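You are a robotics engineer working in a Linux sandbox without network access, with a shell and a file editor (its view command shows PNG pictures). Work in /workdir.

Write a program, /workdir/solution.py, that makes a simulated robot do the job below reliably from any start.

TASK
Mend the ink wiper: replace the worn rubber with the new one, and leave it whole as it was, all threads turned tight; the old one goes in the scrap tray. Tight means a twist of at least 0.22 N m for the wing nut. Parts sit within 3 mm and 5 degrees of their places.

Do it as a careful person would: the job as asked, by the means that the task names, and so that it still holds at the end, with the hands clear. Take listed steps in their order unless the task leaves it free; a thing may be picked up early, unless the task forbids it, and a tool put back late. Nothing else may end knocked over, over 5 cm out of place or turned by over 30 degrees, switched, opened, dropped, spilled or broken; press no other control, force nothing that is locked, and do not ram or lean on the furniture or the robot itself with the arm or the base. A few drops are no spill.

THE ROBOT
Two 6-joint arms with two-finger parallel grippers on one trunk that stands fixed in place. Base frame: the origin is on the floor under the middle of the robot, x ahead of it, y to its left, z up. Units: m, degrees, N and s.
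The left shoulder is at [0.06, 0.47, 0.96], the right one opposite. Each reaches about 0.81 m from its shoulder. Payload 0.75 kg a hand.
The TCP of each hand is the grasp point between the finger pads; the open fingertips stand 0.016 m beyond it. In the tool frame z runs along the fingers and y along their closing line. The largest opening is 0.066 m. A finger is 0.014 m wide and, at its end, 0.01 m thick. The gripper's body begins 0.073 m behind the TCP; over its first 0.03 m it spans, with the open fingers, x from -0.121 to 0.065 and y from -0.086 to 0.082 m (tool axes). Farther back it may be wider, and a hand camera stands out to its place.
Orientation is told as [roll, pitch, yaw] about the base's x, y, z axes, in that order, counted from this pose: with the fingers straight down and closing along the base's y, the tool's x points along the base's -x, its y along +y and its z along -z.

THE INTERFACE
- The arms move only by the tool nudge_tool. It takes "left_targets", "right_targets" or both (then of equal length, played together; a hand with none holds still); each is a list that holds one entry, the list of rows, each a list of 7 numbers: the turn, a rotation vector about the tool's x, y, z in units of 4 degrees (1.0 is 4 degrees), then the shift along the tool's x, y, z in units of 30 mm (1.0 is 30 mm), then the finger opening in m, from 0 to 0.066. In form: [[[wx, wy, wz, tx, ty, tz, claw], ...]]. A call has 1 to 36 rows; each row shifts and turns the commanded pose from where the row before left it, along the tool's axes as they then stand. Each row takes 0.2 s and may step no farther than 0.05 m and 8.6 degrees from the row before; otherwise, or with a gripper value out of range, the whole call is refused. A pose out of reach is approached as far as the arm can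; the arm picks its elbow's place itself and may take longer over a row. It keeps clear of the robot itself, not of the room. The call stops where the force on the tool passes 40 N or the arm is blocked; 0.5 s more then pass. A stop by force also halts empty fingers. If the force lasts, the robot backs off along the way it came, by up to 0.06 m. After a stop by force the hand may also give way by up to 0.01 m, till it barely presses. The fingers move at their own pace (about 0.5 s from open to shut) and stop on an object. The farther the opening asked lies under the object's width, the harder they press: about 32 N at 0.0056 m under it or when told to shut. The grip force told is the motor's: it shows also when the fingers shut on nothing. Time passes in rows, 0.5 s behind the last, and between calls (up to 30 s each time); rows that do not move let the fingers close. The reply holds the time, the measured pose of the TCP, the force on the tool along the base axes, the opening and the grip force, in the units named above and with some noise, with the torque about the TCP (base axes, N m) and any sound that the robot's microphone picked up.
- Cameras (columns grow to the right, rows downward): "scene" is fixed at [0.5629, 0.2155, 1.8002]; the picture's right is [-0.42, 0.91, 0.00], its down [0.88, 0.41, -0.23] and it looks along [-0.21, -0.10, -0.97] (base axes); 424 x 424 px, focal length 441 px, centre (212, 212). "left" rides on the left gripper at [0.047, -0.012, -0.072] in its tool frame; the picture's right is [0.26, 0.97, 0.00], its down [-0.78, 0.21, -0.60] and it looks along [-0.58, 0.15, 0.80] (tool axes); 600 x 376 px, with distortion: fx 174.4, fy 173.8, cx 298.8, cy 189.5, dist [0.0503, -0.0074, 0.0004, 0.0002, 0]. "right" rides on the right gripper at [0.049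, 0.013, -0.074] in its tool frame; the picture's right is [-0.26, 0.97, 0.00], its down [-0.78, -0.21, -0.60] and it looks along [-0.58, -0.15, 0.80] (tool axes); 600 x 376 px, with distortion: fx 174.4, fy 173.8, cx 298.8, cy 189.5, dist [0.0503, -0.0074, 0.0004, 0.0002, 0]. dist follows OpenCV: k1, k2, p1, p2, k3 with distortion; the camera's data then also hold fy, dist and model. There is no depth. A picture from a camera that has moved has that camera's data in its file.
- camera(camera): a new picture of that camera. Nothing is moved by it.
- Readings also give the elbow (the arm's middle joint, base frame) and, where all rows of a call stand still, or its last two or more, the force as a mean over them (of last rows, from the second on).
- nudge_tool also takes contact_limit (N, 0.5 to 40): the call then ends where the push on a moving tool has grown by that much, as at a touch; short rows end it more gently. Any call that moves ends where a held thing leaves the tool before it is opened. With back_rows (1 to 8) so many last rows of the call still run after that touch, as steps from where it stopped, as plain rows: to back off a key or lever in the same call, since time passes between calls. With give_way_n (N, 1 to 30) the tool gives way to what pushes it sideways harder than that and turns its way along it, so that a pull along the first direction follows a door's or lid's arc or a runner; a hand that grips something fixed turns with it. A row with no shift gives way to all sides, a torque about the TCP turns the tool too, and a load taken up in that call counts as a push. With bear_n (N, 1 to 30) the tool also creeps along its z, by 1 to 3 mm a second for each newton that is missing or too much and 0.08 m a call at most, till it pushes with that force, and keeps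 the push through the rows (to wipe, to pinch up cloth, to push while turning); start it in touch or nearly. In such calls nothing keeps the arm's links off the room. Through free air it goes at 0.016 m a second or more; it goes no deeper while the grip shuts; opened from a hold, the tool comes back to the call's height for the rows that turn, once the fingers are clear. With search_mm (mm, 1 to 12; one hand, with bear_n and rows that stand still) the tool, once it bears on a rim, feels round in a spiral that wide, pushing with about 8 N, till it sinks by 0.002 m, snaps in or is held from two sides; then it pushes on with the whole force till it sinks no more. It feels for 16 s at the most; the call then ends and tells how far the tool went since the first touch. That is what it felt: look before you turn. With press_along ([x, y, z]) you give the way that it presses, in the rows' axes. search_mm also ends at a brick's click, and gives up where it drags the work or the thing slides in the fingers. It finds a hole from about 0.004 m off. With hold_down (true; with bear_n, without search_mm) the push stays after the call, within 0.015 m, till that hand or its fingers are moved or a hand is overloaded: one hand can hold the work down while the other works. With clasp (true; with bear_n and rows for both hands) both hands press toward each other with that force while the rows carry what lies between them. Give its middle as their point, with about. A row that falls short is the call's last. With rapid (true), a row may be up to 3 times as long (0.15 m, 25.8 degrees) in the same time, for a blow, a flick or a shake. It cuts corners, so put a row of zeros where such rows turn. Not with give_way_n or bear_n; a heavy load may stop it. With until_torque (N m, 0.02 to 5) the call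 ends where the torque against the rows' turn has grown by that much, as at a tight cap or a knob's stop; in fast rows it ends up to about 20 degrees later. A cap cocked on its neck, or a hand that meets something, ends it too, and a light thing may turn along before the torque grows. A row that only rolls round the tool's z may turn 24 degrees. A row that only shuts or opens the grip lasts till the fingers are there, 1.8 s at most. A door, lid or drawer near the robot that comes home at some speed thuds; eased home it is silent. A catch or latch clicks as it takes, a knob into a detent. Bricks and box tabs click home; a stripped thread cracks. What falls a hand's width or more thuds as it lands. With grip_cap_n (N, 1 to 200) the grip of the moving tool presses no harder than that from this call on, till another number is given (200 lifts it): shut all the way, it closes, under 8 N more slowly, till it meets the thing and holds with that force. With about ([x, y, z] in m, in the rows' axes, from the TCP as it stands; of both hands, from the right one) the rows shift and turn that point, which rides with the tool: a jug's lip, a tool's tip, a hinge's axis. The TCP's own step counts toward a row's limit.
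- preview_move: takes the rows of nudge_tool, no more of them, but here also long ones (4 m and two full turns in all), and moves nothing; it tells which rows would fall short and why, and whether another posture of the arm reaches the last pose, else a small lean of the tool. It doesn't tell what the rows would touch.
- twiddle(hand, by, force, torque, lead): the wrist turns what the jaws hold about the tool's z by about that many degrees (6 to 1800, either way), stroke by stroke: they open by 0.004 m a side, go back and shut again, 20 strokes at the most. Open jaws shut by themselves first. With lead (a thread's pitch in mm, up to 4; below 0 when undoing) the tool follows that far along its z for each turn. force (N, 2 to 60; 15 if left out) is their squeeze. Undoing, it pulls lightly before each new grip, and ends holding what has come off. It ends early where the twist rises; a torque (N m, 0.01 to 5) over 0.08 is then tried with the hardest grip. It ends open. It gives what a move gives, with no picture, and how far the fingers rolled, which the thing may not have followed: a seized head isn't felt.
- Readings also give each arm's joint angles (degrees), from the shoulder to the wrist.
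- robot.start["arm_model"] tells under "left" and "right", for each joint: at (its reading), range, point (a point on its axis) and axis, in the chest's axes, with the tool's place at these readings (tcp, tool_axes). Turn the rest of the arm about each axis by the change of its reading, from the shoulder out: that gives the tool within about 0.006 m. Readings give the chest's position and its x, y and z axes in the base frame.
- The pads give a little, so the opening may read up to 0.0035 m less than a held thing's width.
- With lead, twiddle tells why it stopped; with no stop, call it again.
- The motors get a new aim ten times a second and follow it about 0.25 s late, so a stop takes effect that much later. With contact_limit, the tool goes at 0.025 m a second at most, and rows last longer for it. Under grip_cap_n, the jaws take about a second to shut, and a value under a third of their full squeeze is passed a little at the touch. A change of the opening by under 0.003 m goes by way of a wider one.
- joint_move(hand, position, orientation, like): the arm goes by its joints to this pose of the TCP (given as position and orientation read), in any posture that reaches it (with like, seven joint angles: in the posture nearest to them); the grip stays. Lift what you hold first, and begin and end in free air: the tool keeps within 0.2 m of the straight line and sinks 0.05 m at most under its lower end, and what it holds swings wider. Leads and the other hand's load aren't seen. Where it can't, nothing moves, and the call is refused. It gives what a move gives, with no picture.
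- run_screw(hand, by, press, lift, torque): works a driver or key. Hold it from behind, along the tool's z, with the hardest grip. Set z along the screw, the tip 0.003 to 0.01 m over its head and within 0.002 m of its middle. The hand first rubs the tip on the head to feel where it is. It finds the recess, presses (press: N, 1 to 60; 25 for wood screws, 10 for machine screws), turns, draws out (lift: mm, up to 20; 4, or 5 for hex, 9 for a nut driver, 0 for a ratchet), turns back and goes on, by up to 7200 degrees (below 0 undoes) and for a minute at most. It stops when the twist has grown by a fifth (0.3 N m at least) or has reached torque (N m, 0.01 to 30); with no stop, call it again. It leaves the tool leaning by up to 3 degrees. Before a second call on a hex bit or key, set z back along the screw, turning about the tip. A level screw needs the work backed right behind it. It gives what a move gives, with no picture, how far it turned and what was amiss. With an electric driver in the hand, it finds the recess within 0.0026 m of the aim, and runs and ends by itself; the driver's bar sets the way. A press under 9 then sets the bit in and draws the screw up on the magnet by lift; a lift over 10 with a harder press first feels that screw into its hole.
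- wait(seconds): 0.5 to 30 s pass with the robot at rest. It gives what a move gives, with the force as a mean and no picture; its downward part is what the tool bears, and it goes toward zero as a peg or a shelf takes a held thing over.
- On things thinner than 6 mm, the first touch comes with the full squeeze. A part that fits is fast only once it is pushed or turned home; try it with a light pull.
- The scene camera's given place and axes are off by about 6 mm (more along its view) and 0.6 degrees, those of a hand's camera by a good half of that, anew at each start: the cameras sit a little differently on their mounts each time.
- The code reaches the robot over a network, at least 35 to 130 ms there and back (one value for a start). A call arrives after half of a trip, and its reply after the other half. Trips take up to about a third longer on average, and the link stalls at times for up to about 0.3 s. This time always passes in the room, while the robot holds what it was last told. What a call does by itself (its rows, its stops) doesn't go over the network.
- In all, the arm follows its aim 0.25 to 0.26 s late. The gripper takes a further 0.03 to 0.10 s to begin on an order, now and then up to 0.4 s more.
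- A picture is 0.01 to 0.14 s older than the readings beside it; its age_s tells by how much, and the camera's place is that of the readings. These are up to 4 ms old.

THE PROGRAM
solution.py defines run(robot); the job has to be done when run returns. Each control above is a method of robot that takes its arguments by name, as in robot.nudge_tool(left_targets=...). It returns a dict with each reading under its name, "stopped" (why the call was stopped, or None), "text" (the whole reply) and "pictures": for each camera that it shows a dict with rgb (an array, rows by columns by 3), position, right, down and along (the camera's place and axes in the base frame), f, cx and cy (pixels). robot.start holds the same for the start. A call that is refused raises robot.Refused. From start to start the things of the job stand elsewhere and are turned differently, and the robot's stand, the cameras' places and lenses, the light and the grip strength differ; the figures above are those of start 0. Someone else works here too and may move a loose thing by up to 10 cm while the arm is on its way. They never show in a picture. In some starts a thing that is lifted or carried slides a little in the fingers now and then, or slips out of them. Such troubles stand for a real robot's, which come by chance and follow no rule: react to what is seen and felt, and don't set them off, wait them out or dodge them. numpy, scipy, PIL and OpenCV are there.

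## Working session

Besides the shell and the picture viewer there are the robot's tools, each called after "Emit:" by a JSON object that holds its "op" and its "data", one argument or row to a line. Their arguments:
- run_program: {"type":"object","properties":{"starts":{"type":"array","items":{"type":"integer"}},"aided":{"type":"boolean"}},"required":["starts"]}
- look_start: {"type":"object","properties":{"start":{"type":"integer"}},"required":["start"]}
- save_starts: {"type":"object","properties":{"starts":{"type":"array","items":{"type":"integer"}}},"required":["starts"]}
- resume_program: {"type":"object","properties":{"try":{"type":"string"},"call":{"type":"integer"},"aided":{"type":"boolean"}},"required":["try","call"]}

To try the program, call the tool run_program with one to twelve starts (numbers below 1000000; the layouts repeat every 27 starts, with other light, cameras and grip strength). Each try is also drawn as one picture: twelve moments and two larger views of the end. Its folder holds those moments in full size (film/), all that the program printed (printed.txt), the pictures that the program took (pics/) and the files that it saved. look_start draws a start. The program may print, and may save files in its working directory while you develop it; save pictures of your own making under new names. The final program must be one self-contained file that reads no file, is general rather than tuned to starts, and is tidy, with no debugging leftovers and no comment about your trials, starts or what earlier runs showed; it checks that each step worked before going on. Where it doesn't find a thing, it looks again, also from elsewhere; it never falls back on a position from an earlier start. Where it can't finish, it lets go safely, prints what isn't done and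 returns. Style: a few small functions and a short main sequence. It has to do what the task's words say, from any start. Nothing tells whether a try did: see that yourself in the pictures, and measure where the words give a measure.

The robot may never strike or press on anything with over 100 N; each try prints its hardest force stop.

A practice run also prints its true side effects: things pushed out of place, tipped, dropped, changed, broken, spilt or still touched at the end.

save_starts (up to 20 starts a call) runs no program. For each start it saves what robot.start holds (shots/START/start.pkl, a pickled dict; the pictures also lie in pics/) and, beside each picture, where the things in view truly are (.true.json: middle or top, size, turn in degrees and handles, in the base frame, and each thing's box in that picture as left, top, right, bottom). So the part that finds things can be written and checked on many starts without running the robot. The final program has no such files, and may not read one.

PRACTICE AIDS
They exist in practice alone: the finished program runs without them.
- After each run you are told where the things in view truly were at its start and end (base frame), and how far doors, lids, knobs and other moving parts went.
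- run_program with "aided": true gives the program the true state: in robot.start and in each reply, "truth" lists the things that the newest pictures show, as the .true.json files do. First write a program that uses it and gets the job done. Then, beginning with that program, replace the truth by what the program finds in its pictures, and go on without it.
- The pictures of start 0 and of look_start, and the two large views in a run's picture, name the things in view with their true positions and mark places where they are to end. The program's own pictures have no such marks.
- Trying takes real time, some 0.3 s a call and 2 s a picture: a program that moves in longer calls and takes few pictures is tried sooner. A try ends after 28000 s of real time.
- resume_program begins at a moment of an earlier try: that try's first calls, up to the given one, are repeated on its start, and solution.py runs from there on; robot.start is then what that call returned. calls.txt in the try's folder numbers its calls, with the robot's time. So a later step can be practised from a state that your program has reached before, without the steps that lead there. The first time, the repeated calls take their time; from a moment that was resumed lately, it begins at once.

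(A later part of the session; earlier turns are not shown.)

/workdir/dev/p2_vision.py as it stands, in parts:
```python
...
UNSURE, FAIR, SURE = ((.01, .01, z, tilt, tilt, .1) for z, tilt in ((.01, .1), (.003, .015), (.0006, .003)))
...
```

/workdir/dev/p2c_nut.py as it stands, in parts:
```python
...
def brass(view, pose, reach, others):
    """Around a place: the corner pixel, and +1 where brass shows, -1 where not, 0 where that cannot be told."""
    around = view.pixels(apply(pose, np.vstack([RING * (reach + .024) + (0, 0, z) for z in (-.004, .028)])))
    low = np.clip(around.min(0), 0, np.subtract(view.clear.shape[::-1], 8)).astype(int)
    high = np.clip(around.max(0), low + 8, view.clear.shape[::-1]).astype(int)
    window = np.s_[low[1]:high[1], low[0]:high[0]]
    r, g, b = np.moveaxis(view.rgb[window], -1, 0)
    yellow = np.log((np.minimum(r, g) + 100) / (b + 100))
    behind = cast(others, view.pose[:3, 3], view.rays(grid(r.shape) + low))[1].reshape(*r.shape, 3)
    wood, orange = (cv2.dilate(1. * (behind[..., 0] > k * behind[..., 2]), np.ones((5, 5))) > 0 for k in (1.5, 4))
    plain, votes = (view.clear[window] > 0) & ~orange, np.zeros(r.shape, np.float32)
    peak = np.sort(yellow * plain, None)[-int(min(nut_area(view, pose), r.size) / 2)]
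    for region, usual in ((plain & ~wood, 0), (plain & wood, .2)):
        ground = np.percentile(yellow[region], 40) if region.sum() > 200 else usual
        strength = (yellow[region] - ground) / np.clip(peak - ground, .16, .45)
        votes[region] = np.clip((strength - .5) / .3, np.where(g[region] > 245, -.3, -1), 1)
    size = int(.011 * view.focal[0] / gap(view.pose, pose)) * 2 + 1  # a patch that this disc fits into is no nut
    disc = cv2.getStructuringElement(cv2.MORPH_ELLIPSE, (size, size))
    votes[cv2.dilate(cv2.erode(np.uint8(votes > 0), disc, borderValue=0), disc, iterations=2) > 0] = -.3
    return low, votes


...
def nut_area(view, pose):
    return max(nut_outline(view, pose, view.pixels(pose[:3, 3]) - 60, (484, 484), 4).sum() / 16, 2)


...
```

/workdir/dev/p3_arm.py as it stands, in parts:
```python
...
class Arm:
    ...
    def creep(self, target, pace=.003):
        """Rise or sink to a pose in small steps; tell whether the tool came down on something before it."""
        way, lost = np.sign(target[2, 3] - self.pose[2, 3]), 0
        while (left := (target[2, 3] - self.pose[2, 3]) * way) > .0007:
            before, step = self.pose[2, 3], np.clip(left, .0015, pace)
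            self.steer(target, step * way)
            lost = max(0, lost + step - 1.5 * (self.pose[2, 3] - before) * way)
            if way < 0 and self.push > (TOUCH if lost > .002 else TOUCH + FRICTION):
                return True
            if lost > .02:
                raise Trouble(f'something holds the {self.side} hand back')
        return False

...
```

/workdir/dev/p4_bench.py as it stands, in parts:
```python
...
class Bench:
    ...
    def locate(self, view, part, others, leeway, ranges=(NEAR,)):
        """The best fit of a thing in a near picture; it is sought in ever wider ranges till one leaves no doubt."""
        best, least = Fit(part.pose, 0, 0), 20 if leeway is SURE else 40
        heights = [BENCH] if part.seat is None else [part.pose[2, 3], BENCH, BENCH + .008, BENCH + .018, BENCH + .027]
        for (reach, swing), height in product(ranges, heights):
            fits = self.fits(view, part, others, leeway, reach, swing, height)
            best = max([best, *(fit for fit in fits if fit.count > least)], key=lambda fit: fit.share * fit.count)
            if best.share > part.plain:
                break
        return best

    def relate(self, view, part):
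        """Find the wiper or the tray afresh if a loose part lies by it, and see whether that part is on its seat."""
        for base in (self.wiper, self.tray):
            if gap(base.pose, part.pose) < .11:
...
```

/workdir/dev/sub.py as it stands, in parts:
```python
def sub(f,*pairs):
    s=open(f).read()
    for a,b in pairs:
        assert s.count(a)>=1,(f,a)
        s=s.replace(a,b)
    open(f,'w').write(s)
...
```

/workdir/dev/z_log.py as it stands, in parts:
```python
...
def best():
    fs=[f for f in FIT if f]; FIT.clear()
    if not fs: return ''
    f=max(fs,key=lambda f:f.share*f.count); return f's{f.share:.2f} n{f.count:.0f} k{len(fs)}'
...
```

```bash
cd /workdir/dev; cat p6_job.py p7_nuts.py p8_main.py
```

```text
# ---------------------------------------------------------------- looking at things and moving them


class Hands:
    """The two arms at the bench."""

    def __init__(self, robot):
        self.robot, self.bench = robot, Bench()
        self.arms = [Arm(robot, side) for side in ('left', 'right')]
        self.mishaps = Trouble, robot.Refused, ValueError, cv2.error  # the last two: a picture that yields no fit

    @property
    def holder(self):
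        return next((arm for arm in self.arms if arm.held), None)

    def holds(self, part):
        return any(arm.held is part for arm in self.arms)

    def retire(self, *but):
        """Take the empty hands out of the way."""
        for arm in self.arms:
            if not arm.held and (arm.adrift or not (arm in but or arm.stowed)):
                arm.stow()

    def survey(self, *sought):
        """Look over the bench for these things and for lost ones; for what does not show, look with the hands too."""
        bench = self.bench
        self.retire()
        view = View(self.robot.camera(camera='scene')['pictures']['scene'])
        missing = bench.update(view, [p for p in bench.parts if (p.lost or p in sought) and p.boxes is not NUT])
        for across, arm in product((.15, .38), self.arms):
            if missing and not self.holder:
                self.retire(arm)
                arm.go(arm.rolled(shift(.32, across * np.sign(arm.shoulder[1]), BENCH + .2) @ DOWN, 0), OPEN)
                missing = bench.update(arm.look(), missing)
        for part in missing:
            if part.pose is None:
                raise Trouble(f'the {part.name} was not found')
        bench.chart(view)

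    def overlook(self, arm, part, roll=0):
        """Bring a hand to where its camera has a good view of a thing."""
        self.retire(arm)
        pose = arm.rolled(shift(*part.pose[:3, 3]) @ DOWN, roll) @ shift(x=.02)
        arm.travel(arm.toward(pose, BENCH + .11), OPEN)

    def true_up(self, wiper):
        """Find where each hand's camera sits, and make the arms' readings agree with the scene camera at the wiper."""
        known = wiper.pose
        for arm in self.arms:
            self.overlook(arm, wiper)
            arm.calibrate()
            fit = self.bench.locate(arm.look(), wiper, self.bench.bodies(wiper), UNSURE, [(.06, 16)])
            wiper.lost = fit.share < wiper.fair
            if wiper.lost:
                raise Trouble(f'the {arm.side} hand does not see the wiper')
            arm.anchor(fit.pose, known)
        self.survey(wiper)
        if wiper.pose is not known:
            raise Trouble('the wiper has been moved')

    def others(self, arm, part):
        """What may hide a part from a hand's camera."""
        others = self.bench.bodies(part, arm.held)
        if arm.held and arm.held is not part:
            others.append((HELD_NUT if arm.held.boxes is NUT else self.bench.shape(arm.held), arm.pose @ arm.hold))
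        return others

    def accept(self, arm, part, pose):
        """Note where a hand's camera shows a thing; the wiper also tells the arm what is level."""
        if part.seat is None and slant(pose, MAP) < 8:
            pose = arm.level(pose) if part is self.bench.wiper else flat(pose, BENCH)
        part.pose = pose

    def inspect(self, arm, part, leeway=None):
        """From where a hand is, find exactly a thing that is near where it was, or the wiper if it is on it."""
        view, part = arm.look(), self.bench.wiper if part.mounted else part
        fit = self.bench.locate(view, part, self.others(arm, part), leeway or part.leeway)
        if fit.share < part.fair:
            raise Trouble(f'the {part.name} is not where it was')
        self.accept(arm, part, fit.pose)
        view.pose = arm.pose @ arm.mount
        return view

    def examine(self, part):
        """Go and look for a thing, or the wiper if it is on it; from more sides if it is hard to make out."""
        bench = self.bench
        part = bench.wiper if part.mounted else part
        arm, other = sorted(self.arms, key=lambda a: gap(shift(*a.shoulder), part.pose))
        if not other.stowed and gap(shift(*other.shoulder), part.pose) < .66 and part is not bench.tray:
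            arm = other
        views, poses, others = [], [], bench.bodies(part)
        for roll in (0, 85, -85):
            self.overlook(arm, part, roll)
            views.append(arm.look())
            pose, share, _ = bench.locate(views[-1], part, others, part.leeway, (NEAR, FAR, FARTHEST)[:2 + part.lost])
            poses.append(pose)
            if share > part.plain:
                break
        else:
            shares = [np.median([bench.refit(view, part, pose, others, FAIR).share for view in views])
                      for pose in poses]
            pose, share = poses[np.argmax(shares)], max(shares)
        part.lost = share < part.fair
        if part.lost:
            raise Trouble(f'the {part.name} was not found')
        self.accept(arm, part, pose)
        if part.seat is not None:
            bench.relate(views[-1], part)
        return arm

    def regard(self, arm, view):
        """See how the held part lies in the fingers."""
        part, guess = arm.held, arm.pose @ arm.hold
        guesses = [guess]
        if part.boxes is not NUT:
            guesses += [arm.pose @ inv(plain_grip(arm).pose), guess @ shift(.008), guess @ shift(-.008)]
        fits = (self.bench.refit(view, part, pose, self.others(arm, part), IN_GRIP) for pose in guesses)
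        fit = max(fits, key=lambda f: f.share * f.count)
        if fit.share > .45:
            arm.hold = inv(arm.pose) @ fit.pose
        elif part.boxes is not NUT or arm.width < WINGS - .005:
            raise Trouble(f'the {part.name} does not sit in the fingers as it should')

    def close_on(self, arm, part, width):
        """Shut the fingers on a part and check by their opening that they have it."""
        hold = inv(arm.pose) @ self.bench.place(part)
        arm.grip(0)
        if not .8 * width - .003 < arm.width < width + .003:
            raise Trouble(f'the fingers did not close on the {part.name}')
        arm.held, arm.hold = part, hold

    def let_go(self, arm):
        """Open the fingers from what they hold, and rise from it."""
        part = arm.held
        part.pose = arm.pose @ arm.hold
        arm.grip(min(arm.width + SLACK + .002, OPEN))
        arm.creep(shift(z=.016) @ arm.pose, .004)
        arm.go(arm.toward(arm.pose, arm.pose[2, 3] + .045), pace=.02)

    def take(self, arm, part, grip):
        """Pick a part up in this grip; give up if it turns out to lie quite otherwise than was planned for."""
        self.retire(arm)
        planned = self.bench.place(part)
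        for height in (.06, .022):
            target = self.bench.place(part) @ grip.pose
            arm.travel(arm.toward(target, target[2, 3] + height), min(grip.width + SLACK, OPEN))
            self.inspect(arm, part)
            if not near(planned, self.bench.place(part), .03, 20):
                return
        target = self.bench.place(part) @ grip.pose
        arm.centre(target)
        for side in (0, .004, -.004):
            if side:
                arm.creep(shift(z=.004) @ arm.pose)
                arm.centre(target @ shift(y=side))
            if not arm.alight(target @ shift(y=side)):
                break
        else:
            raise Trouble(f'the fingers met something over the {part.name}')
        if part.seat is not None and part.boxes is not NUT:
            arm.creep(shift(z=-.003) @ target @ shift(y=side), .002)  # a strip is thin: grip it as deep as may be
        self.close_on(arm, part, grip.width)
        arm.hold = shift(y=side) @ arm.hold
        self.lift(arm, STUD_TOP - part.seat[2, 3] + .006 if part.mounted else .01)

    def lift(self, arm, height):
        """Draw the held part straight up, then look at how it lies in the fingers."""
        part = arm.held
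        part.mounted, part.pose = False, self.bench.place(part)
        arm.creep(shift(z=height) @ arm.pose)
        self.regard(arm, arm.look())

    def lay(self, arm, goal):
        """Set the held part down at a pose: on the bench by touch, in the tray from just over its floor."""
        part, walled = arm.held, gap(goal, self.bench.tray.pose) < .05
        target = goal @ present_grip(arm).pose
        arm.travel(arm.toward(target, target[2, 3] + (.04 if walled else .012)))
        if not (arm.creep(target if walled else shift(z=-.014) @ target) or walled):
            raise Trouble(f'nothing is there to bear the {part.name}')
        over = apply(arm.pose @ arm.hold, footprint(part.boxes))[:, 2].min() - goal[2, 3]
        if over > (.006 if part.boxes is NUT else .012):
            raise Trouble(f'the {part.name} met something on its way down')
        self.let_go(arm)
        part.pose = goal

    def topple(self, arm, part):
        """Make a leaning strip fall flat."""
        start, end = push_over(self.bench, arm, part)
        arm.travel(shift(z=.02) @ start, 0)
        if arm.alight(start, .001):
            raise Trouble(f'the fingers met something behind the {part.name}')
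        arm.go(end, pace=.006)
        arm.go(shift(z=.03) @ end)
        part.pose = flat(shift(*(end - start)[:3, 3] / 2) @ part.pose, BENCH)

    def hover(self, arm, goal, leeway=SURE):
        """Bring the held part to a pose over the wiper, look at both from there, and centre it."""
        wiper = self.bench.wiper
        target = wiper.pose @ goal @ inv(arm.hold)
        if leeway is not SURE:
            arm.travel(arm.toward(target, target[2, 3]))
        elif not near(arm.pose, target, .015, 3):
            arm.go(shift(z=.006) @ target, pace=.012)
        elif arm.creep(arm.aim(wiper.pose @ goal), .004):
            return
        self.regard(arm, self.inspect(arm, wiper, leeway))
        if leeway is SURE:
            arm.centre(arm.aim(wiper.pose @ goal))

    def seat(self, arm):
        """Slip the held strip over the studs and down to its seat; as it hides the wiper, look first from beside it."""
        part, wiper = arm.held, self.bench.wiper
        for _ in range(2):
            self.hover(arm, shift(0, -.045, STUD_TOP + .02), FAIR)
        self.hover(arm, shift(z=STUD_TOP + .008))
        for x, y in np.array([(0, 0), (0, 0), (1, 0), (-1, 0), (0, 1), (0, -1), (2, 0), (-2, 0)]) / 1000:
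            self.hover(arm, shift(x, y, STUD_TOP + .003))
            if self.slip_on(arm, wiper.pose @ shift(x, y) @ part.seat):
                return self.let_go(arm)
        raise Trouble(f'the {part.name} does not go over the studs')

    def slip_on(self, arm, seat):
        """Lower the held strip to its seat, easing it off the handle's shoulder; tell whether it got there."""
        low = seat[2, 3] + max(.004, .002 - apply(inv(arm.hold), (0, 0, TIP))[2])  # the fingertips may land first
        for forward in (0, .0015, .003):
            if forward:
                arm.creep(arm.aim(flat(seat, height + .003) @ shift(y=-forward)))
            arm.creep(arm.aim(seat @ shift(0, -forward, -.003)), .002)
            height = (arm.pose @ arm.hold)[2, 3]
            if not low < height < BENCH + STUD_TOP - .006:
                break
        return height < low

    def carry(self, thing, leg):
        """Take a thing and lay it down in the same grip; the wiper stays low unless something is in between."""
        self.take(leg.arm, thing, leg.grip)
        if self.holds(thing):
            way = np.array([blend(thing.pose, leg.goal, k / 8) for k in range(1, 8)])
            if thing is self.bench.wiper and len(self.bench.rests(thing, way, 0)) == len(way):
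                leg.arm.go(shift(z=.012) @ leg.goal @ inv(leg.arm.hold), pace=.012)
            self.lay(leg.arm, leg.goal)

    def shift_wiper(self, cost):
        """Carry the wiper to where this cost of its pose is low, if it does not lie well enough."""
        for _ in range(4):
            if not wiper_leg(self.bench, self.arms, cost):
                return
            self.examine(self.bench.wiper)
            if leg := wiper_leg(self.bench, self.arms, cost):
                self.carry(self.bench.wiper, leg)
# ---------------------------------------------------------------- the wing nuts


class Threads(Hands):
    """The hands' work on the wing nuts."""

    def size_up(self, arm, nut, doubt, leeway):
        """See how a nut on its stud points and how high it stands; within the doubt, the counted height holds."""
        view, bench = self.inspect(arm, nut, leeway), self.bench
        fit = fit_nut(view, bench.place(nut), 0, 90, bench.bodies(nut), free=(2, 5))
        if fit.share < .3:
            nut.pose, nut.mounted = flat(fit.pose, BENCH), False
            raise Trouble('a wing nut is not on its stud')
        seat = inv(bench.wiper.pose) @ fit.pose
        height = np.clip(nut.seat[2, 3], seat[2, 3] - doubt, seat[2, 3] + doubt)
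        nut.seat = flat(seat, max(height, SEATED))

    def over_nut(self, arm, nut, sense, across=0):
        """The tool's pose on a nut's wings that leaves the most roll in this sense; +1 undoes."""
        poses = [self.bench.place(nut) @ turn('z', across) @ grip.pose for grip, in NUT_GRIPS[:2]]
        return min((p for p in poses if abs(arm.roll_for(p)) < ROLL - 3), key=lambda p: sense * arm.roll_for(p))

    def poise(self, arm, nut, sense, across=0):
        """Bring the open fingers upright to just over a nut on its stud."""
        target = shift(z=.024) @ self.over_nut(arm, nut, sense, across)
        arm.travel(arm.toward(target, target[2, 3]), AROUND, target[2, 3])
        self.size_up(arm, nut, .002, FAIR)
        arm.centre(self.over_nut(arm, nut, sense, across))

    def approach(self, nut, sense, across=0):
        """Find a nut on its stud and poise the better arm over it."""
        self.examine(nut)
        arm = min(self.arms, key=lambda a: nut_effort(a, self.bench.place(nut)))
        if np.isinf(nut_effort(arm, self.bench.place(nut))):
            raise NoWay('a wing nut is out of reach')
        self.retire(arm)
        target = shift(z=.045) @ arm.rolled(self.over_nut(arm, nut, sense), 0)
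        arm.travel(arm.toward(target, target[2, 3]), AROUND, target[2, 3])
        self.size_up(arm, nut, .002, FAIR)
        self.poise(arm, nut, sense, across)
        return arm

    def stroke(self, arm, nut, sense, look, **options):
        """Grip a nut by its wing tips and give it up to half a turn; tell whether the torque limit ended that."""
        arm.face(self.over_nut(arm, nut, sense), AROUND)
        if look:
            self.size_up(arm, nut, .001, SURE)
            target = self.over_nut(arm, nut, sense)
            if slant(arm.pose, target) > 3 or not near(arm.pose, target, .01, 20):
                arm.creep(shift(z=.02) @ arm.pose, .004)
                self.poise(arm, nut, sense)
        if arm.alight(self.over_nut(arm, nut, sense), .0008):
            raise Trouble('the fingers met something over a wing nut')
        self.close_on(arm, nut, WINGS)
        return self.wind(arm, nut, np.clip(arm.roll + 180 * sense, -160, 160), **options)

    def wind(self, arm, nut, end, **options):
        """Roll the held nut on its thread, pressing the wiper down, and keep count of its height."""
        start = arm.roll
        arm.press(10 if nut.seat[2, 3] < FREE - .002 else 5)
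        stopped = arm.spin(end, 0, **options)
        nut.seat = shift(z=PITCH * (arm.roll - start) / 360) @ nut.seat @ turn('z', arm.roll - start)
        arm.hold = inv(arm.pose) @ self.bench.place(nut)
        return stopped

    def comes_off(self, arm, nut):
        """Try whether the held nut lifts off its stud; if the wiper comes along, set it down again."""
        arm.press(0)
        start, wiper = arm.pose, self.bench.wiper
        for rise in (.007, .015):
            arm.creep(shift(z=rise) @ start)
            nut.pose, nut.mounted = arm.pose @ arm.hold, False
            seen, share, _ = self.bench.locate(arm.look(), wiper, self.others(arm, wiper), UNSURE)
            if share < wiper.fair or ((seen - wiper.pose) @ nut.seat)[2, 3] > .003:
                nut.mounted = True
                arm.creep(start)
                return False
        return True

    def unscrew(self, nut):
        """Turn a nut till it comes off in the fingers."""
        arm = self.approach(nut, 1)
        for count in range(30):
            self.stroke(arm, nut, 1, count % 3 == 1 or nut.seat[2, 3] > FREE - .0012)
            if (nut.seat[2, 3] > FREE - .0003 or count > 15) and self.comes_off(arm, nut):
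                return self.regard(arm, arm.look())
            arm.grip(AROUND)
        raise Trouble('a wing nut does not come off')

    def perch(self, arm, stud):
        """Set the held nut on its stud, and tell whether it rests there; that also shows how high it is held."""
        wiper = self.bench.wiper
        self.hover(arm, shift(z=.035) @ stud, FAIR)
        self.hover(arm, shift(z=.012) @ stud)
        for _ in range(4):
            self.hover(arm, shift(z=.005) @ stud)
            touched = arm.creep(arm.aim(wiper.pose @ stud @ shift(z=-.006)), .002)
            error = BENCH + STUD_TOP - (arm.pose @ arm.hold)[2, 3]
            if not touched or abs(error) > .005:
                return False
            arm.hold = arm.hold @ shift(z=error)
            self.regard(arm, self.inspect(arm, wiper, SURE))
            if np.abs((inv(wiper.pose @ stud) @ arm.pose @ arm.hold)[:2, 3]).max() < .001:
                break
        return True

    def start_nut(self, arm):
        """Give the held nut a long turn on its stud and pull at it; unless it holds, lay it down for a new grip."""
        nut, wiper = arm.held, self.bench.wiper
        stud = shift(nut.seat[0, 3], 0, FREE)
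        tools = (inv(wiper.pose) @ arm.rolled(wiper.pose @ stud @ inv(arm.hold), roll) for roll in (150, 110, 70))
        tool = next(t for t in tools if t[0, 0] * np.sign(stud[0, 3]) > -.8)  # its camera sees the wiper's end
        stud = stud @ turn('z', heading(tool @ arm.hold))
        if self.perch(arm, stud):
            nut.seat, nut.mounted = stud, True
            self.wind(arm, nut, -160, pace=12)
            if not self.comes_off(arm, nut):
                return self.let_go(arm)
        arm.creep(shift(z=.008) @ arm.pose)
        nut.pose = arm.pose @ arm.hold
        self.lay(arm, next_leg(self.bench, self.arms, nut, True).goal)

    def run_down(self, nut):
        """Turn a nut down its stud till it meets the bar."""
        arm, stopped = self.approach(nut, -1), False
        for count in range(24):
            low = SEATED + (.0035 if stopped else .002)
            late = nut.seat[2, 3] < SEATED + .0017
            stopped = self.stroke(arm, nut, -1, stopped or count % 2 == 0, pace=7 if late else 22, until_torque=.12)
            arm.grip(AROUND)
            if stopped and nut.seat[2, 3] < low:
                return arm.creep(shift(z=.016) @ arm.pose, .004)
            if count > 5 and nut.seat[2, 3] > FREE - .0016:
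                break
        raise Trouble('a wing nut does not run down its thread')

    def tighten(self, nut):
        """Grip a nut across its wings, lean on its hub, and turn till the wrist's give shows ample torque."""
        nut.seat = flat(nut.seat, SEATED)
        arm = self.approach(nut, -1, 90)
        target = self.over_nut(arm, nut, -1, 90)
        arm.grip(.01)
        arm.creep(target, .002)
        self.close_on(arm, nut, .005)
        arm.press(17)
        for _ in range(30):
            arm.send([arm.command - np.radians([0, 0, 0, 0, 0, 2])])
            if arm.roll - np.degrees(arm.command[5]) > 2.4:
                break
        else:
            raise Trouble('a wing nut does not get tight')
        arm.spin(np.degrees(arm.command[5]) - 8, 0, pace=3)
        self.let_go(arm)
# ---------------------------------------------------------------- the repair


class Job(Threads):
    """The steps of the repair; each may be begun again after a mishap."""

    home = None  # where the wiper lay at first

    def prepare(self):
        """Find the things, true up the arms, and clear the ground round the wiper."""
        self.persist(self.true_up, self.bench.wiper)
        self.home = self.bench.wiper.pose
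        if not self.bench.apart(self.bench.new, .02):
            self.persist(self.put_by, self.bench.new)

    def bring(self, part, done, park=False):
        """Move a part toward its end, or with park out of the way, leg by leg till it is seen to be done."""
        for _ in range(9):
            if not self.holds(part):
                arm = self.examine(part)
                if done():
                    return
                if part.boxes is NUT and part.mounted:
                    self.unscrew(part)
                elif leans(self.bench, self.arms, part):
                    self.topple(arm, part)
                else:
                    leg = next_leg(self.bench, self.arms, part, park)
                    self.take(leg.arm, part, leg.grip)
            if self.holds(part):
                leg = next_leg(self.bench, self.arms, part, park)
                if leg.last and part is not self.bench.worn:
                    (self.start_nut if part.boxes is NUT else self.seat)(leg.arm)
                else:
                    self.lay(leg.arm, leg.goal)
        raise Trouble(f'the {part.name} does not get to its place')

    def put_by(self, part):
        self.bring(part, lambda: self.bench.apart(part, .02 if part is self.bench.new else .004), park=True)

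    def throw_out(self, part):
        if not self.holder:
            self.examine(self.bench.tray)
        self.bring(part, self.bench.scrapped)

    def remove(self, part):
        """Throw a part out; while other parts are in the way of that, put it by."""
        try:
            self.throw_out(part)
        except NoWay:
            self.put_by(part)

    def fit(self, part):
        self.bring(part, lambda: part.mounted)

    def fasten(self, nut):
        if nut.mounted and nut.seat[2, 3] > SEATED + .002:
            self.unscrew(nut)
        if not nut.mounted:
            self.fit(nut)
        self.run_down(nut)
        self.tighten(nut)

    def put_back(self, wiper):
        self.set_down()
        self.shift_wiper(lambda poses: np.array([200 * gap(p, self.home) + angle(p, self.home) / 4 for p in poses]))
        self.examine(wiper)
        if not near(wiper.pose, self.home, .045, 25):
            raise Trouble('the wiper is not back in its place')

    def make_room(self, part, park, rank):
        """Move what bars a part's way; if no one move will do, put by the loose part of this rank in nearness."""
        bench, places = self.bench, (self.bench.place(part), shift(self.bench.edge + .07, 0, BENCH))
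        if move := clearing(bench, self.arms, part, park):
            other, leg = move
            self.examine(other)
            return self.carry(other, leg)
        if loose := [p for p in bench.loose if p is not part]:
            other = sorted(loose, key=lambda p: min(gap(p.pose, place) for place in places))[rank % len(loose)]
            old = other.pose
            self.bring(other, lambda: gap(other.pose, old) > .05, park=True)

    def free_hands(self):
        """After a mishap, open the fingers unless they still carry something, and raise them."""
        for arm in self.arms:
            if arm.held and not arm.held.mounted:
                arm.held.pose = flat(arm.pose @ arm.hold, BENCH)
            if not arm.held or arm.held.mounted or arm.width < .015:
                arm.grip(arm.opening or min(max(arm.width + SLACK, .02), OPEN))
            if arm.pose[2, 3] < CRUISE - .01:
                arm.creep(shift(z=.024) @ arm.pose, .004)
                arm.go(arm.toward(arm.pose, max(CRUISE, arm.pose[2, 3])), pace=.015)

    def set_down(self):
        """Lay down what a hand still carries."""
        if arm := self.holder:
            part = arm.held
            self.lay(arm, part.pose if part.seat is None else next_leg(self.bench, self.arms, part, True).goal)

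    def lower(self):
        """As a last resort, let what a hand still carries down where it is."""
        if arm := self.holder:
            arm.creep(shift(z=BENCH + TIP - arm.pose[2, 3]) @ arm.pose)
            self.let_go(arm)

    def persist(self, step, part, ahead=()):
        """Do a step after a fresh look, with the wiper at hand for the parts ahead; after a mishap, begin it again."""
        trouble = None
        for attempt in range(14):
            try:
                if attempt:
                    self.free_hands()
                    if attempt % 2 == 0 or not self.holds(part):
                        self.set_down()
                self.survey()
                before = self.bench.wiper.pose
                if isinstance(trouble, NoWay) and not self.holder:
                    self.make_room(part, step in (self.put_by, self.remove), attempt - 1)
                if ahead and not self.holder and gap(before, self.bench.wiper.pose) < .015:
                    self.shift_wiper(lambda poses: station_cost(self.bench, self.arms, ahead, poses))
                step(part)
                for arm in self.arms:
                    arm.snags.clear()
                return
            except self.mishaps as mishap:
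                print('Beginning again:', trouble := mishap)
                for arm in self.arms:
                    arm.snags.append(arm.pose)
        raise Trouble(f'the work on the {part.name} keeps failing')

    def withdraw(self):
        """Let go of everything and take the hands away."""
        for action in (self.free_hands, self.set_down, self.lower, self.free_hands, self.retire):
            try:
                action()
            except self.mishaps as trouble:
                print('While withdrawing:', trouble)


def run(robot):
    job = Job(robot)
    bench = job.bench
    steps = [*((job.put_by, nut) for nut in bench.nuts), (job.put_by, bench.bar), (job.remove, bench.worn),
             (job.fit, bench.new), (job.fit, bench.bar), *((job.fasten, nut) for nut in bench.nuts),
             (job.throw_out, bench.worn), (job.put_back, bench.wiper)]
    try:
        job.prepare()
        while steps:
            job.persist(*steps[0], ahead=[part for _, part in steps[:-2]])
            steps.pop(0)
        print('The wiper is mended.')
    except job.mishaps as trouble:
        print(f'Stopped: {trouble}. Not done:', ', '.join(f'{step.__name__} {part.name}' for step, part in steps))
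    job.withdraw()
```

```bash
cd /workdir/dev; mkdir -p old/v35pre; cp p[0-9]*.py old/v35pre/; cat sub.py; cat an73.py; cat lg.sh; cat show.py; cat z_log.py; time python an73.py | tail -20
```

```text
def sub(f,*pairs):
    s=open(f).read()
    for a,b in pairs:
        assert s.count(a)>=1,(f,a)
        s=s.replace(a,b)
    open(f,'w').write(s)
def between(f,a,b,new):
    s=open(f).read(); i=s.index(a); j=s.index(b,i) if b else len(s)
    open(f,'w').write(s[:i]+new+s[j:])
exec(open('/workdir/dev/dbg.py').read())
from multiprocessing import Pool
I=pickle.load(open('nuts.pkl','rb'))
def one(n):
    i=I[n]; rng=np.random.default_rng(n); b=Bench(); part=b.nuts[0]; part.mounted=False; others=[(BX(x),p) for x,p in i['others']]
    T=[np.array(t['centre']) for t in i['truth']]
    if not T: return None
    t=min(T,key=lambda c:np.linalg.norm(c[:2]-i['guess'][:2,3])); out=[]; po=[]
    w=[p for x,p in others if len(x)>5 and x[0].stuff=='wood'][0]; d=unit((w[:3,3]-t)*(1,1,0))*.08
    for mode in range(3):
        v=iview(i); part.pose=i['guess'] if mode==0 else flat(shift(*(t+d)),BENCH)
        if mode==2: cv2.circle(v.clear,tuple(v.pixels(t).round().astype(int).tolist()),45,0,-1)
        f=b.locate(v,part,others,UNSURE,(NEAR,FAR)); out.append((f.share,np.linalg.norm(f.pose[:2,3]-t[:2])*1000,(f.pose[2,3]-BENCH)*1000,min(np.linalg.norm(f.pose[:2,3]-c[:2]) for c in T)*1000)); po.append(f.pose)
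    return out,po
with Pool(2) as p: L=p.map(one,range(len(I)))
PO=[l and l[1] for l in L]; L=[l and l[0] for l in L]
idx=[n for n,l in enumerate(L) if l]; A=np.array([L[n] for n in idx])
for m,nm in enumerate(('as run','moved','hidden')):
    ok=A[:,m,1]<28; print(nm,'right',ok.sum(),'share',np.percentile(A[ok,m,0],[0,5,50]) if ok.any() else '','wrong',[(idx[k],round(A[k,m,0],2),round(A[k,m,2]),'other'*int(A[k,m,3]<28)) for k in np.flatnonzero(~ok&(A[:,m,0]>.35))],'none',(~ok&(A[:,m,0]<=.35)).sum())
ims=[]
for m in (1,2):
  for k in np.flatnonzero((A[:,m,1]>=28)&(A[:,m,0]>.35)):
    v=iview(I[idx[k]]); P=PO[idx[k]][m]; c=v.pixels(P[:3,3]).round().astype(int); im=cv2.resize(v.rgb[:,:,::-1].astype(np.uint8),None,fx=2,fy=2)
    cv2.drawContours(im,cv2.findContours(nut_outline(v,P,np.zeros(2),im.shape[:2],2),1,1)[0],-1,(0,255,0),1)
    im=cv2.copyMakeBorder(im,300,300,300,300,0)[2*c[1]+180:2*c[1]+420,2*c[0]+180:2*c[0]+420].copy(); cv2.putText(im,f'{m} {idx[k]} {A[k,m,0]:.2f}',(5,20),0,.6,(0,255,255),2); ims.append(im)
if ims: sheet(ims[:28],7)
#!/bin/bash
# usage: lg.sh run_start from to [width] [exclude-regex]
awk '{$1=$1};1' /workdir/runs/$1/log.txt | sed -E 's/ d\[[^]]*\]//; s/ b\[[^]]*\]//; s/ +/ /g; s/\[ /[/g; s/ \]/]/g; s/\.([] ])/\1/g' | sed -E "s#^(c?[0-9]+) c([0-9]+)#\1 c\2 #" | cut -d" " -f2- | awk -v a=$2 -v b=$3 '{c=substr($1,2)+0} c>=a && c<=b' | grep -vE "${5:-XXXX}" | cut -c1-${4:-150}
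exec(open('/workdir/dev/dbg.py').read())
import os; WIDE=os.environ.get("WIDE"); run=sys.argv[1]; S=pickle.load(open(f'/workdir/runs/{run}/shots.pkl','rb')); ims=[]
pics=sorted(glob.glob(f'/workdir/runs/{run}/pics/*_*.png'),key=lambda p:int(p.split('/')[-1].split('_')[0]))
def B(bs): return [Box(*b) for b in bs]
def getview(s):
    own=[p for p in pics if p.endswith(s['side']+'.png') and not p.split('/')[-1].startswith('000')]
    v=load(own[[x['call'] for x in S if x['side']==s['side']].index(s['call'])]); v.pose=s['tool']@s['mount']; mask_fingers(v,s['tool'],s['width']); return v
if __name__=='__main__' and len(sys.argv)>2:
  for c in map(int,sys.argv[2:]):
    s=[x for x in S if x['call']==c][0]; v=getview(s); im=cv2.resize(np.clip(v.rgb[:,:,::-1],0,255).astype(np.uint8),None,fx=2,fy=2,interpolation=cv2.INTER_CUBIC)
    for k,(kind,name,boxes,guess,others,vp) in enumerate(s['fits']):
        v.pose=vp; pose=s['found'][k][1] if k<len(s['found']) else guess; boxes=B(boxes); others=[(B(b),p) for b,p in others]
        if name=='wing nut':
            o=nut_outline(v,pose,np.zeros(2),im.shape[:2],2); cv2.drawContours(im,cv2.findContours(o,1,1)[0],-1,(0,255,0),1); continue
        P,n,ch,al=expected_edges(v,boxes,pose,others)
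        P=P[:,:3]
        if not len(P): continue
        uv=v.pixels(apply(pose,P)); off,met=snap(v,uv,n,ch,2)
        for q,m,o in zip(uv,met,off): cv2.circle(im,tuple(np.round(((q+.5)*2-.5)*16).astype(int)),20,(255,0,0) if m and abs(o)<1 else (0,0,255) if m else (255,0,255),-1,cv2.LINE_AA,4)
    im=im[:600].copy() if WIDE else im[100:,200:1000].copy(); cv2.putText(im,str(c),(5,25),0,.8,(0,255,255),2); ims.append(im)
  sheet(ims,2 if len(ims)>1 else 1)
# ---- development logging (not part of the final program)
import pickle, functools, time as _time, traceback
np.set_printoptions(suppress=True,linewidth=220,precision=1)
LOG=open('log.txt','w'); DEPTH=[0]; J=[None]; SHOTS=[]; SENDS=[]; CALLS=[0]; TRUTH={}; LAST=[None]; CLOCK=[0]
def six(T): return np.r_[T[:3,3]*1000,np.degrees(rotvec(T))].round(1)
def log(*a): LOG.write(f'{CLOCK[0]:4.0f} c{CALLS[0]:<4d} '+' '*DEPTH[0]+' '.join(map(str,a))+'\n'); LOG.flush()
def nm(x): return x.side if isinstance(x,Arm) else x.name+('' if x.boxes is not NUT else str(int(x.seat[0,3]>0))) if isinstance(x,Part) else f'g{x.cost:.1f}' if isinstance(x,Grip) else str(x) if isinstance(x,(int,float,bool)) else getattr(x,'__name__','')
def tpose(t):
    dy={'wiper handle':None,'worn rubber':.0115,'new rubber':.0115}.get(t['name'],0)
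    return shift(*t['centre'])@turn('z',t['yaw'])@shift(y=dy or 0)
def trs(*names): return ' '.join(f"{t['name'].split()[0]}{(np.array(t['centre'])*1000).round(1)}y{t.get('yaw')}t{t.get('tilt')}" for n in names for t in TRUTH.get(n,[]))
class Spy:
    def __init__(s,r): s.r=r; s.start=SAVED['start'] if RESUME else r.start; s.Refused=r.Refused
    def __getattr__(s,k):
        f=getattr(s.r,k)
        def g(**kw):
            CALLS[0]+=1; rep=f(**kw); LAST[0]=rep; CLOCK[0]=rep.get('t',CLOCK[0])
            if rep.get('truth'):
                for n in {t['name'] for t in rep['truth']}: TRUTH[n]=[t for t in rep['truth'] if t['name']==n]
            if rep.get('stopped'): log('STOP',rep['stopped'][:110])
            for l in rep.get('text','').split('\n'):
                if 'sound' in l or 'heard' in l: log('SOUND',l[:100])
            return rep
        return g
def traced(cls,name,after=None,before=True):
    f=getattr(cls,name)
    @functools.wraps(f)
    def g(self,*a,**k):
        if before: log(name,*[nm(x) for x in a]); DEPTH[0]+=1
        try: r=f(self,*a,**k)
        except Trouble as e:
            if not getattr(e,'told',0): log('TROUBLE',e); e.told=1
            raise
        finally: DEPTH[0]-=before
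        if after: log(name,'->',after(self,r,*a))
        return r
    setattr(cls,name,g)
for n in 'survey take topple lay seat examine unscrew start_nut run_down tighten approach poise free_hands'.split(): traced(Job,n)
_persist=Job.persist
def persist(self,step,part,ahead=()):
    J[0]=self; STEP[0]+=1
    if RESUME and STEP[0]==1:
        for p,q in zip(self.bench.parts,SAVED['first']): p.pose=q
    if STEP[0]==2: FIRST.extend(p.pose for p in self.bench.parts)
    if RESUME and STEP[0]<SAVED['step']: return
    if RESUME and STEP[0]==SAVED['step']:
        for p,d in zip(self.bench.parts,SAVED['parts']): p.__dict__.update(d)
        for a,d in zip(self.arms,SAVED['arms']): a.__dict__.update(d)
        self.bench.edge=SAVED['edge']; CALLS[0]=SAVED['call']
    pickle.dump(dict(step=STEP[0],call=CALLS[0],edge=self.bench.edge,first=FIRST,start={k:v for k,v in self.robot.start.items() if k!='truth'},parts=[{k:getattr(p,k) for k in('pose','seat','mounted','lost')} for p in self.bench.parts],arms=[{k:getattr(a,k) for k in('skew','offset','bias','mount','adrift','command','opening','q','read','width')} for a in self.arms]),open(f'state{CALLS[0]}.pkl','wb'))
    log('=====',step.__name__,nm(part)); return _persist(self,step,part,ahead)
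Job.persist=persist
STEP=[0]; FIRST=[]; SAVED=pickle.load(open(RESUME,'rb')) if RESUME else None
def plain(x): return [plain(y) for y in x] if isinstance(x,(list,tuple)) else {k:plain(v) for k,v in x.items()} if isinstance(x,dict) else x
FIT=[None]
_fe,_fn=fit_edges,fit_nut
def fit_edges(*a,**k): f=_fe(*a,**k); FIT.append(f); return f
def fit_nut(*a,**k): f=_fn(*a,**k); FIT.append(f); return f
def best():
    fs=[f for f in FIT if f]; FIT.clear()
    if not fs: return ''
    f=max(fs,key=lambda f:f.share*f.count); return f's{f.share:.2f} n{f.count:.0f} k{len(fs)}'
_locate=Bench.locate
def locate(self,view,part,others,*a):
    FIT.clear(); SHOTS[-1]['fits'].append(('locate',part.name,self.shape(part),part.pose,others,view.pose))
    f=_locate(self,view,part,others,*a); p=f.pose; k=len(FIT); FIT.clear()
    SHOTS[-1]['found'].append((self.shape(part),p,view.pose)); log('locate',nm(part),six(inv(part.pose)@p),f's{f.share:.2f} n{f.count:.0f} k{k}',*([six(p)[[0,1,2,5]],trs(part.name)] if part is not self.wiper else [])); return f
Bench.locate=locate
_regard=Job.regard
def regard(self,arm,view):
    FIT.clear(); h=arm.hold; SHOTS[-1]['fits'].append(('regard',arm.held.name,self.bench.shape(arm.held),arm.pose@h,self.others(arm,arm.held),view.pose))
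    try: _regard(self,arm,view)
    finally:
        SHOTS[-1]['found'].append((self.bench.shape(arm.held),arm.pose@arm.hold,view.pose))
        log('regard',six(inv(h)@arm.hold),best(),'rel',six(inv(self.bench.wiper.pose)@arm.pose@arm.hold),'true',rel(arm.held))
Job.regard=regard
def rel(part):
    if 'wiper handle' not in TRUTH or part.name not in TRUTH: return ''
    w=TRUTH['wiper handle'][0]; W=shift(*w['centre'][:2],BENCH)@turn('z',w['yaw'])@shift(y=-.02375)
    return ' '.join(f"{six(inv(W)@tpose(t))[[0,1,2,5]]}t{t['tilt']}" for t in TRUTH[part.name])
traced(Job,'size_up',lambda s,r,arm,nut,*d: f'{six(nut.seat)[[2,5]]} fit z {(FIT[-1].pose[2,3]-BENCH)*1000:.1f} s{FIT[-1].share:.2f} true {rel(nut)}',False)
traced(Job,'wind',lambda s,r,arm,nut,*a: f'{r} roll {arm.roll:.0f} z {nut.seat[2,3]*1000:.1f} w{arm.width*1000:.1f} T{arm.reply[arm.side+"_torque"][2]} F{arm.reply[arm.side+"_wrist_force"]}',False)
traced(Job,'close_on',lambda s,r,arm,*a: f'w{arm.width*1000:.1f}',False) if 0 else None
traced(Job,'comes_off',lambda s,r,arm,nut: f'{r} {six(inv(s.bench.wiper.pose)@nut.pose)} true {rel(nut)}',False)
traced(Bench,'relate',lambda s,r,v,p: f'{p.mounted} {six(inv(s.wiper.pose)@p.pose)} true {rel(p)}',False)
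traced(Job,'perch',lambda s,r,arm,stud: f'{r} hold {six(inv(arm.hold))}',False)
traced(Job,'let_go',lambda s,r,arm: '',False)
_let=Job.let_go
def let_go(self,arm):
    log('release lead',round(arm.roll-np.degrees(arm.command[5]),2),'T',arm.reply[arm.side+'_torque'][2],'F',arm.reply[arm.side+'_wrist_force'],'w',arm.width); _let.__wrapped__(self,arm)
Job.let_go=let_go
_close=Job.close_on
def close_on(self,arm,part,width):
    try: _close(self,arm,part,width)
    finally:
        if not (part.boxes is NUT and part.mounted and width>.01 and arm.held): log('closed',f'w{arm.width*1000:.1f}',six(inv(self.bench.place(part))@arm.pose)[:3])
Job.close_on=close_on
_creep=Arm.creep
def creep(self,target,pace=.003):
    z=self.pose[2,3]; r=_creep(self,target,pace); log('creep',f'{(z-BENCH)*1000:.1f}>{(self.pose[2,3]-BENCH)*1000:.1f} of {(target[2,3]-BENCH)*1000:.1f}','TOUCH' if r else '',(self.miss(target)*(1000,1000,57)).round(1),f'tilt{np.degrees(np.arccos(min(1,self.pose[:3,2]@target[:3,2]))):.1f} b{np.degrees(self.bias[1:3]).round(2).tolist()}'); return r
Arm.creep=creep
_look=Arm.look
def look(self):
    v=_look(self); SHOTS.append(dict(call=CALLS[0],side=self.side,tool=self.pose,mount=self.mount,width=self.width,fits=[],found=[],truth=LAST[0].get('truth'))); return v
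Arm.look=look
_fm=find_mount
def find_mount(shots,told):
    m,s=_fm(shots,told); log('mount',six(inv(told)@m),round(s,2)); return m,s
traced(Job,'true_up',lambda s,r,w: ' '.join(f'{six(frame(a.skew,a.offset))}' for a in s.arms)+f' board {six(s.bench.board.pose)[[0,1,5]]} {trs("spares board")} edge {s.bench.edge:.3f}',False)
_wl=wiper_leg
def wiper_leg(bench,arms,cost):
    r=_wl(bench,arms,cost)
    if r: log('wiper_leg',nm(r.arm),nm(r.grip),six(inv(bench.wiper.pose)@r.goal))
    return r
_nl=next_leg
def next_leg(bench,arms,part,park=False,*a):
    if a: log('tight spots')
    r=_nl(bench,arms,part,park,*a); log('leg',nm(r.arm),nm(r.grip),six(r.goal)[[0,1,2,5]],r.last); return r
_upd=Bench.update
def update(self,view,parts):
    old=[p.pose for p in parts]; m=_upd(self,view,parts)
    for p,o in zip(parts,old):
        if p.pose is not o: log('update',nm(p),six(p.pose)[[0,1,2,5]],trs(p.name))
    if m: log('missing',*map(nm,m))
    return m
Bench.update=update
_send=Arm.send
def send(self,commands,opening=None,**o):
    r=_send(self,commands,opening,**o); import sys
    SENDS.append(dict(call=CALLS[0],t=CLOCK[0],by=sys._getframe(1).f_code.co_name,side=self.side,command=self.command,q=self.q,J=self.forward(self.q)[1],F=self.reply[self.side+'_wrist_force'],T=self.reply[self.side+'_torque'],load=self.load,sag=self.sag(self.q),bias=self.bias.copy(),z=self.pose[2,3],held=self.held.name if self.held else ''))
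    if DETAIL and self.pose[2,3]<BENCH+.065 and J[0]:
        import sys; w=TRUTH['wiper handle'][0]
        log('  .',sys._getframe(1).f_code.co_name,((self.pose[:3,3]-(0,0,BENCH))*1000).round(1),'lean',(self.pose[:2,2]*57.3).round(1),f'r{self.roll:.0f} w{self.width*1000:.0f} lead',np.degrees(self.command-self.q).round(2).tolist(),'F',self.reply[self.side+'_wrist_force'],'W',(np.array(w['centre'])*1000).round(1),w['yaw'],w['tilt'])
    return r
Arm.send=send
_run=run
def run(robot):
    t=_time.time()
    try: _run(Spy(robot))
    except KeyboardInterrupt: pass
    except Exception: log(traceback.format_exc()[-900:]); print('crashed')
    log('END real',round(_time.time()-t)); pickle.dump(plain(SHOTS),open('shots.pkl','wb')); pickle.dump(SENDS,open('sends.pkl','wb'))multiprocessing.pool.RemoteTraceback: 
"""
Traceback (most recent call last):
  File "/workdir/dev/an73.py", line 13, in one
    f=b.locate(v,part,others,UNSURE,(NEAR,FAR)); out.append((f.share,np.linalg.norm(f.pose[:2,3]-t[:2])*1000,(f.pose[2,3]-BENCH)*1000,min(np.linalg.norm(f.pose[:2,3]-c[:2]) for c in T)*1000)); po.append(f.pose)
  File "<string>", line 179, in locate
  File "<string>", line 162, in fits
ValueError: matmul: Input operand 0 does not have enough dimensions (has 0, gufunc core with signature (n?,k),(k,m?)->(n?,m?) requires 1)
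"""

The above exception was the direct cause of the following exception:

Traceback (most recent call last):
  File "/workdir/dev/an73.py", line 15, in <module>
    with Pool(2) as p: L=p.map(one,range(len(I)))
                         ~~~~~^^^^^^^^^^^^^^^^^^^
ValueError: matmul: Input operand 0 does not have enough dimensions (has 0, gufunc core with signature (n?,k),(k,m?)->(n?,m?) requires 1)

real	0m3.679s
user	0m6.785s
sys	0m0.172s
```

```bash
cd /workdir/dev; cat dbg.py; sed -i 's/d=unit((w\[:3,3\]-t)/b.wiper.pose=w; d=unit((w[:3,3]-t)/' an73.py; export OMP_NUM_THREADS=1; time python an73.py | tail -20
```

```text
import pickle,sys,glob,json
for f in ('p1_base.py','p2_vision.py','p2b_fingers.py','p2c_nut.py','p3_arm.py','p4_bench.py','p5_plan.py'): exec(open('/workdir/dev/'+f).read())
np.set_printoptions(suppress=True,linewidth=200,precision=2)
def toolpose(rep,h): return shift(*rep[h+'_position'])@turn('xyz',rep[h+'_orientation'])@DOWN
def overlay(view,bodies,sc=3,im=None,crop=True,pad=25):
    if im is None: im=cv2.resize(np.clip(view.rgb[:,:,::-1],0,255).astype(np.uint8),None,fx=sc,fy=sc,interpolation=cv2.INTER_CUBIC)
    al=[]
    for k,(boxes,pose) in enumerate(bodies):
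        P,n,ch,alone=expected_edges(view,boxes,pose,[b for j,b in enumerate(bodies) if j!=k])
        P=P[:,:3]
        if not len(P): continue
        uv=view.pixels(apply(pose,P)); off,met=snap(view,uv,n,ch,2); al.append(uv)
        for q,m,o in zip(uv,met,off):
            cv2.circle(im,tuple(np.round(((q+.5)*sc-.5)*16).astype(int)),20,(255,0,0) if m and abs(o)<1 else (0,0,255) if m else (255,0,255),-1,cv2.LINE_AA,4)
    if crop and al:
        al=np.vstack(al); lo=np.maximum(al.min(0)-pad,0)*sc; hi=(al.max(0)+pad)*sc
        im=im[int(lo[1]):int(hi[1]),int(lo[0]):int(hi[0])]
    return im
def sheet(ims,cols,out='/workdir/dev/a.png',size=None):
    if size: ims=[cv2.resize(i,None,fx=min(size/i.shape[0],size/i.shape[1]),fy=min(size/i.shape[0],size/i.shape[1]),interpolation=cv2.INTER_AREA) for i in ims]
    H=max(i.shape[0] for i in ims);W=max(i.shape[1] for i in ims)
    ims=[cv2.copyMakeBorder(i,0,H-i.shape[0],0,W-i.shape[1],0) for i in ims]
    while len(ims)%cols: ims.append(ims[0]*0)
    cv2.imwrite(out,np.vstack([np.hstack(ims[i:i+cols]) for i in range(0,len(ims),cols)]))
def six(T): return np.r_[T[:3,3]*1000,np.degrees(rotvec(T))]
def load(path):
    d=json.load(open(path[:-4]+'.json')); d['rgb']=cv2.imread(path)[:,:,::-1]; return View(d)
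class Run:
    def __init__(s,d):
        s.d=d if d.startswith('/') else glob.glob('/workdir/runs/'+d+'*')[0]; s.S=pickle.load(open(s.d+'/shots.pkl','rb'))
        s.pics=sorted(glob.glob(s.d+'/pics/*_*.png'),key=lambda p:int(p.split('/')[-1].split('_')[0]))
    def view(r,s):
        own=[p for p in r.pics if p.endswith(s['side']+'.png') and not p.split('/')[-1].startswith('000')]
        v=load(own[[x['call'] for x in r.S if x['side']==s['side']].index(s['call'])]); v.pose=s['tool']@s['mount']; mask_fingers(v,s['tool'],s['width']); return v
    def at(r,c): return [x for x in r.S if x['call']==c][0]
def BX(bs): return [Box(*b) for b in bs]
def iview(i):
    v=View.__new__(View); v.__dict__.update(i['view']); v.rgb=v.rgb.astype(np.float32); v.clear=v.clear.astype(np.float32); return v
def restore(run,call):
    R=Run(run); f=max((p for p in glob.glob(R.d+'/state*.pkl') if int(p.split('state')[-1][:-4])<=call),key=lambda p:int(p.split('state')[-1][:-4])); S=pickle.load(open(f,'rb'))
    class Rb: start=S['start']
    arms=[Arm(Rb,s) for s in('left','right')]; b=Bench()
    for p,d in zip(b.parts,S['parts']): p.__dict__.update(d)
    for a,d in zip(arms,S['arms']): a.__dict__.update(d)
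    b.edge=S['edge']; return R,b,arms,[load(p) for p in R.pics if 'scene' in p][:]
as run right 111 share [0.   0.77 0.82] wrong [] none 1
moved right 97 share [0.66 0.71 0.85] wrong [(15, np.float64(0.45), 0, '')] none 14
hidden right 0 share  wrong [(15, np.float64(0.44), 0, ''), (77, np.float64(0.59), 8, ''), (78, np.float64(0.41), 0, '')] none 109
real	4m43.309s
user	9m11.267s
sys	0m6.680s
```

```bash
cd /workdir/dev; python - <<'P'
from sub import *
sub('p2c_nut.py',("""    peak = np.sort(yellow * plain, None)[-int(min(nut_area(view, pose), r.size) / 2)]
    for region, usual in ((plain & ~wood, 0), (plain & wood, .2)):
""","""    for region, usual in ((plain & ~wood, 0), (plain & wood, .2)):
        peak = np.sort(yellow * (plain if usual else region), None)[-int(min(nut_area(view, pose), r.size) / 2)]
"""))
sub('p3_arm.py',("if lost > .02:","if lost > (.02 if way > 0 else .035):"))
sub('p4_bench.py',("""            if best.share > part.plain:
                break
        return best
""","""            if best.share > part.plain:
                break
        if best.share < part.fair and leeway is FAIR:  # the hand may lean more than was thought
            again = self.locate(view, part, others, UNSURE)
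            return again if again.share > part.plain else best
        return best
"""))
P
export OMP_NUM_THREADS=1; time python an73.py | tail -20
```

```text
as run right 112 share [0.   0.77 0.82] wrong [] none 0
moved right 101 share [0.69 0.74 0.86] wrong [(15, np.float64(0.46), 0, '')] none 10
hidden right 0 share  wrong [(15, np.float64(0.43), 0, ''), (77, np.float64(0.59), 8, ''), (78, np.float64(0.41), 0, ''), (91, np.float64(0.35), 23, 'other')] none 108
real	4m55.985s
user	9m36.266s
sys	0m7.026s
```

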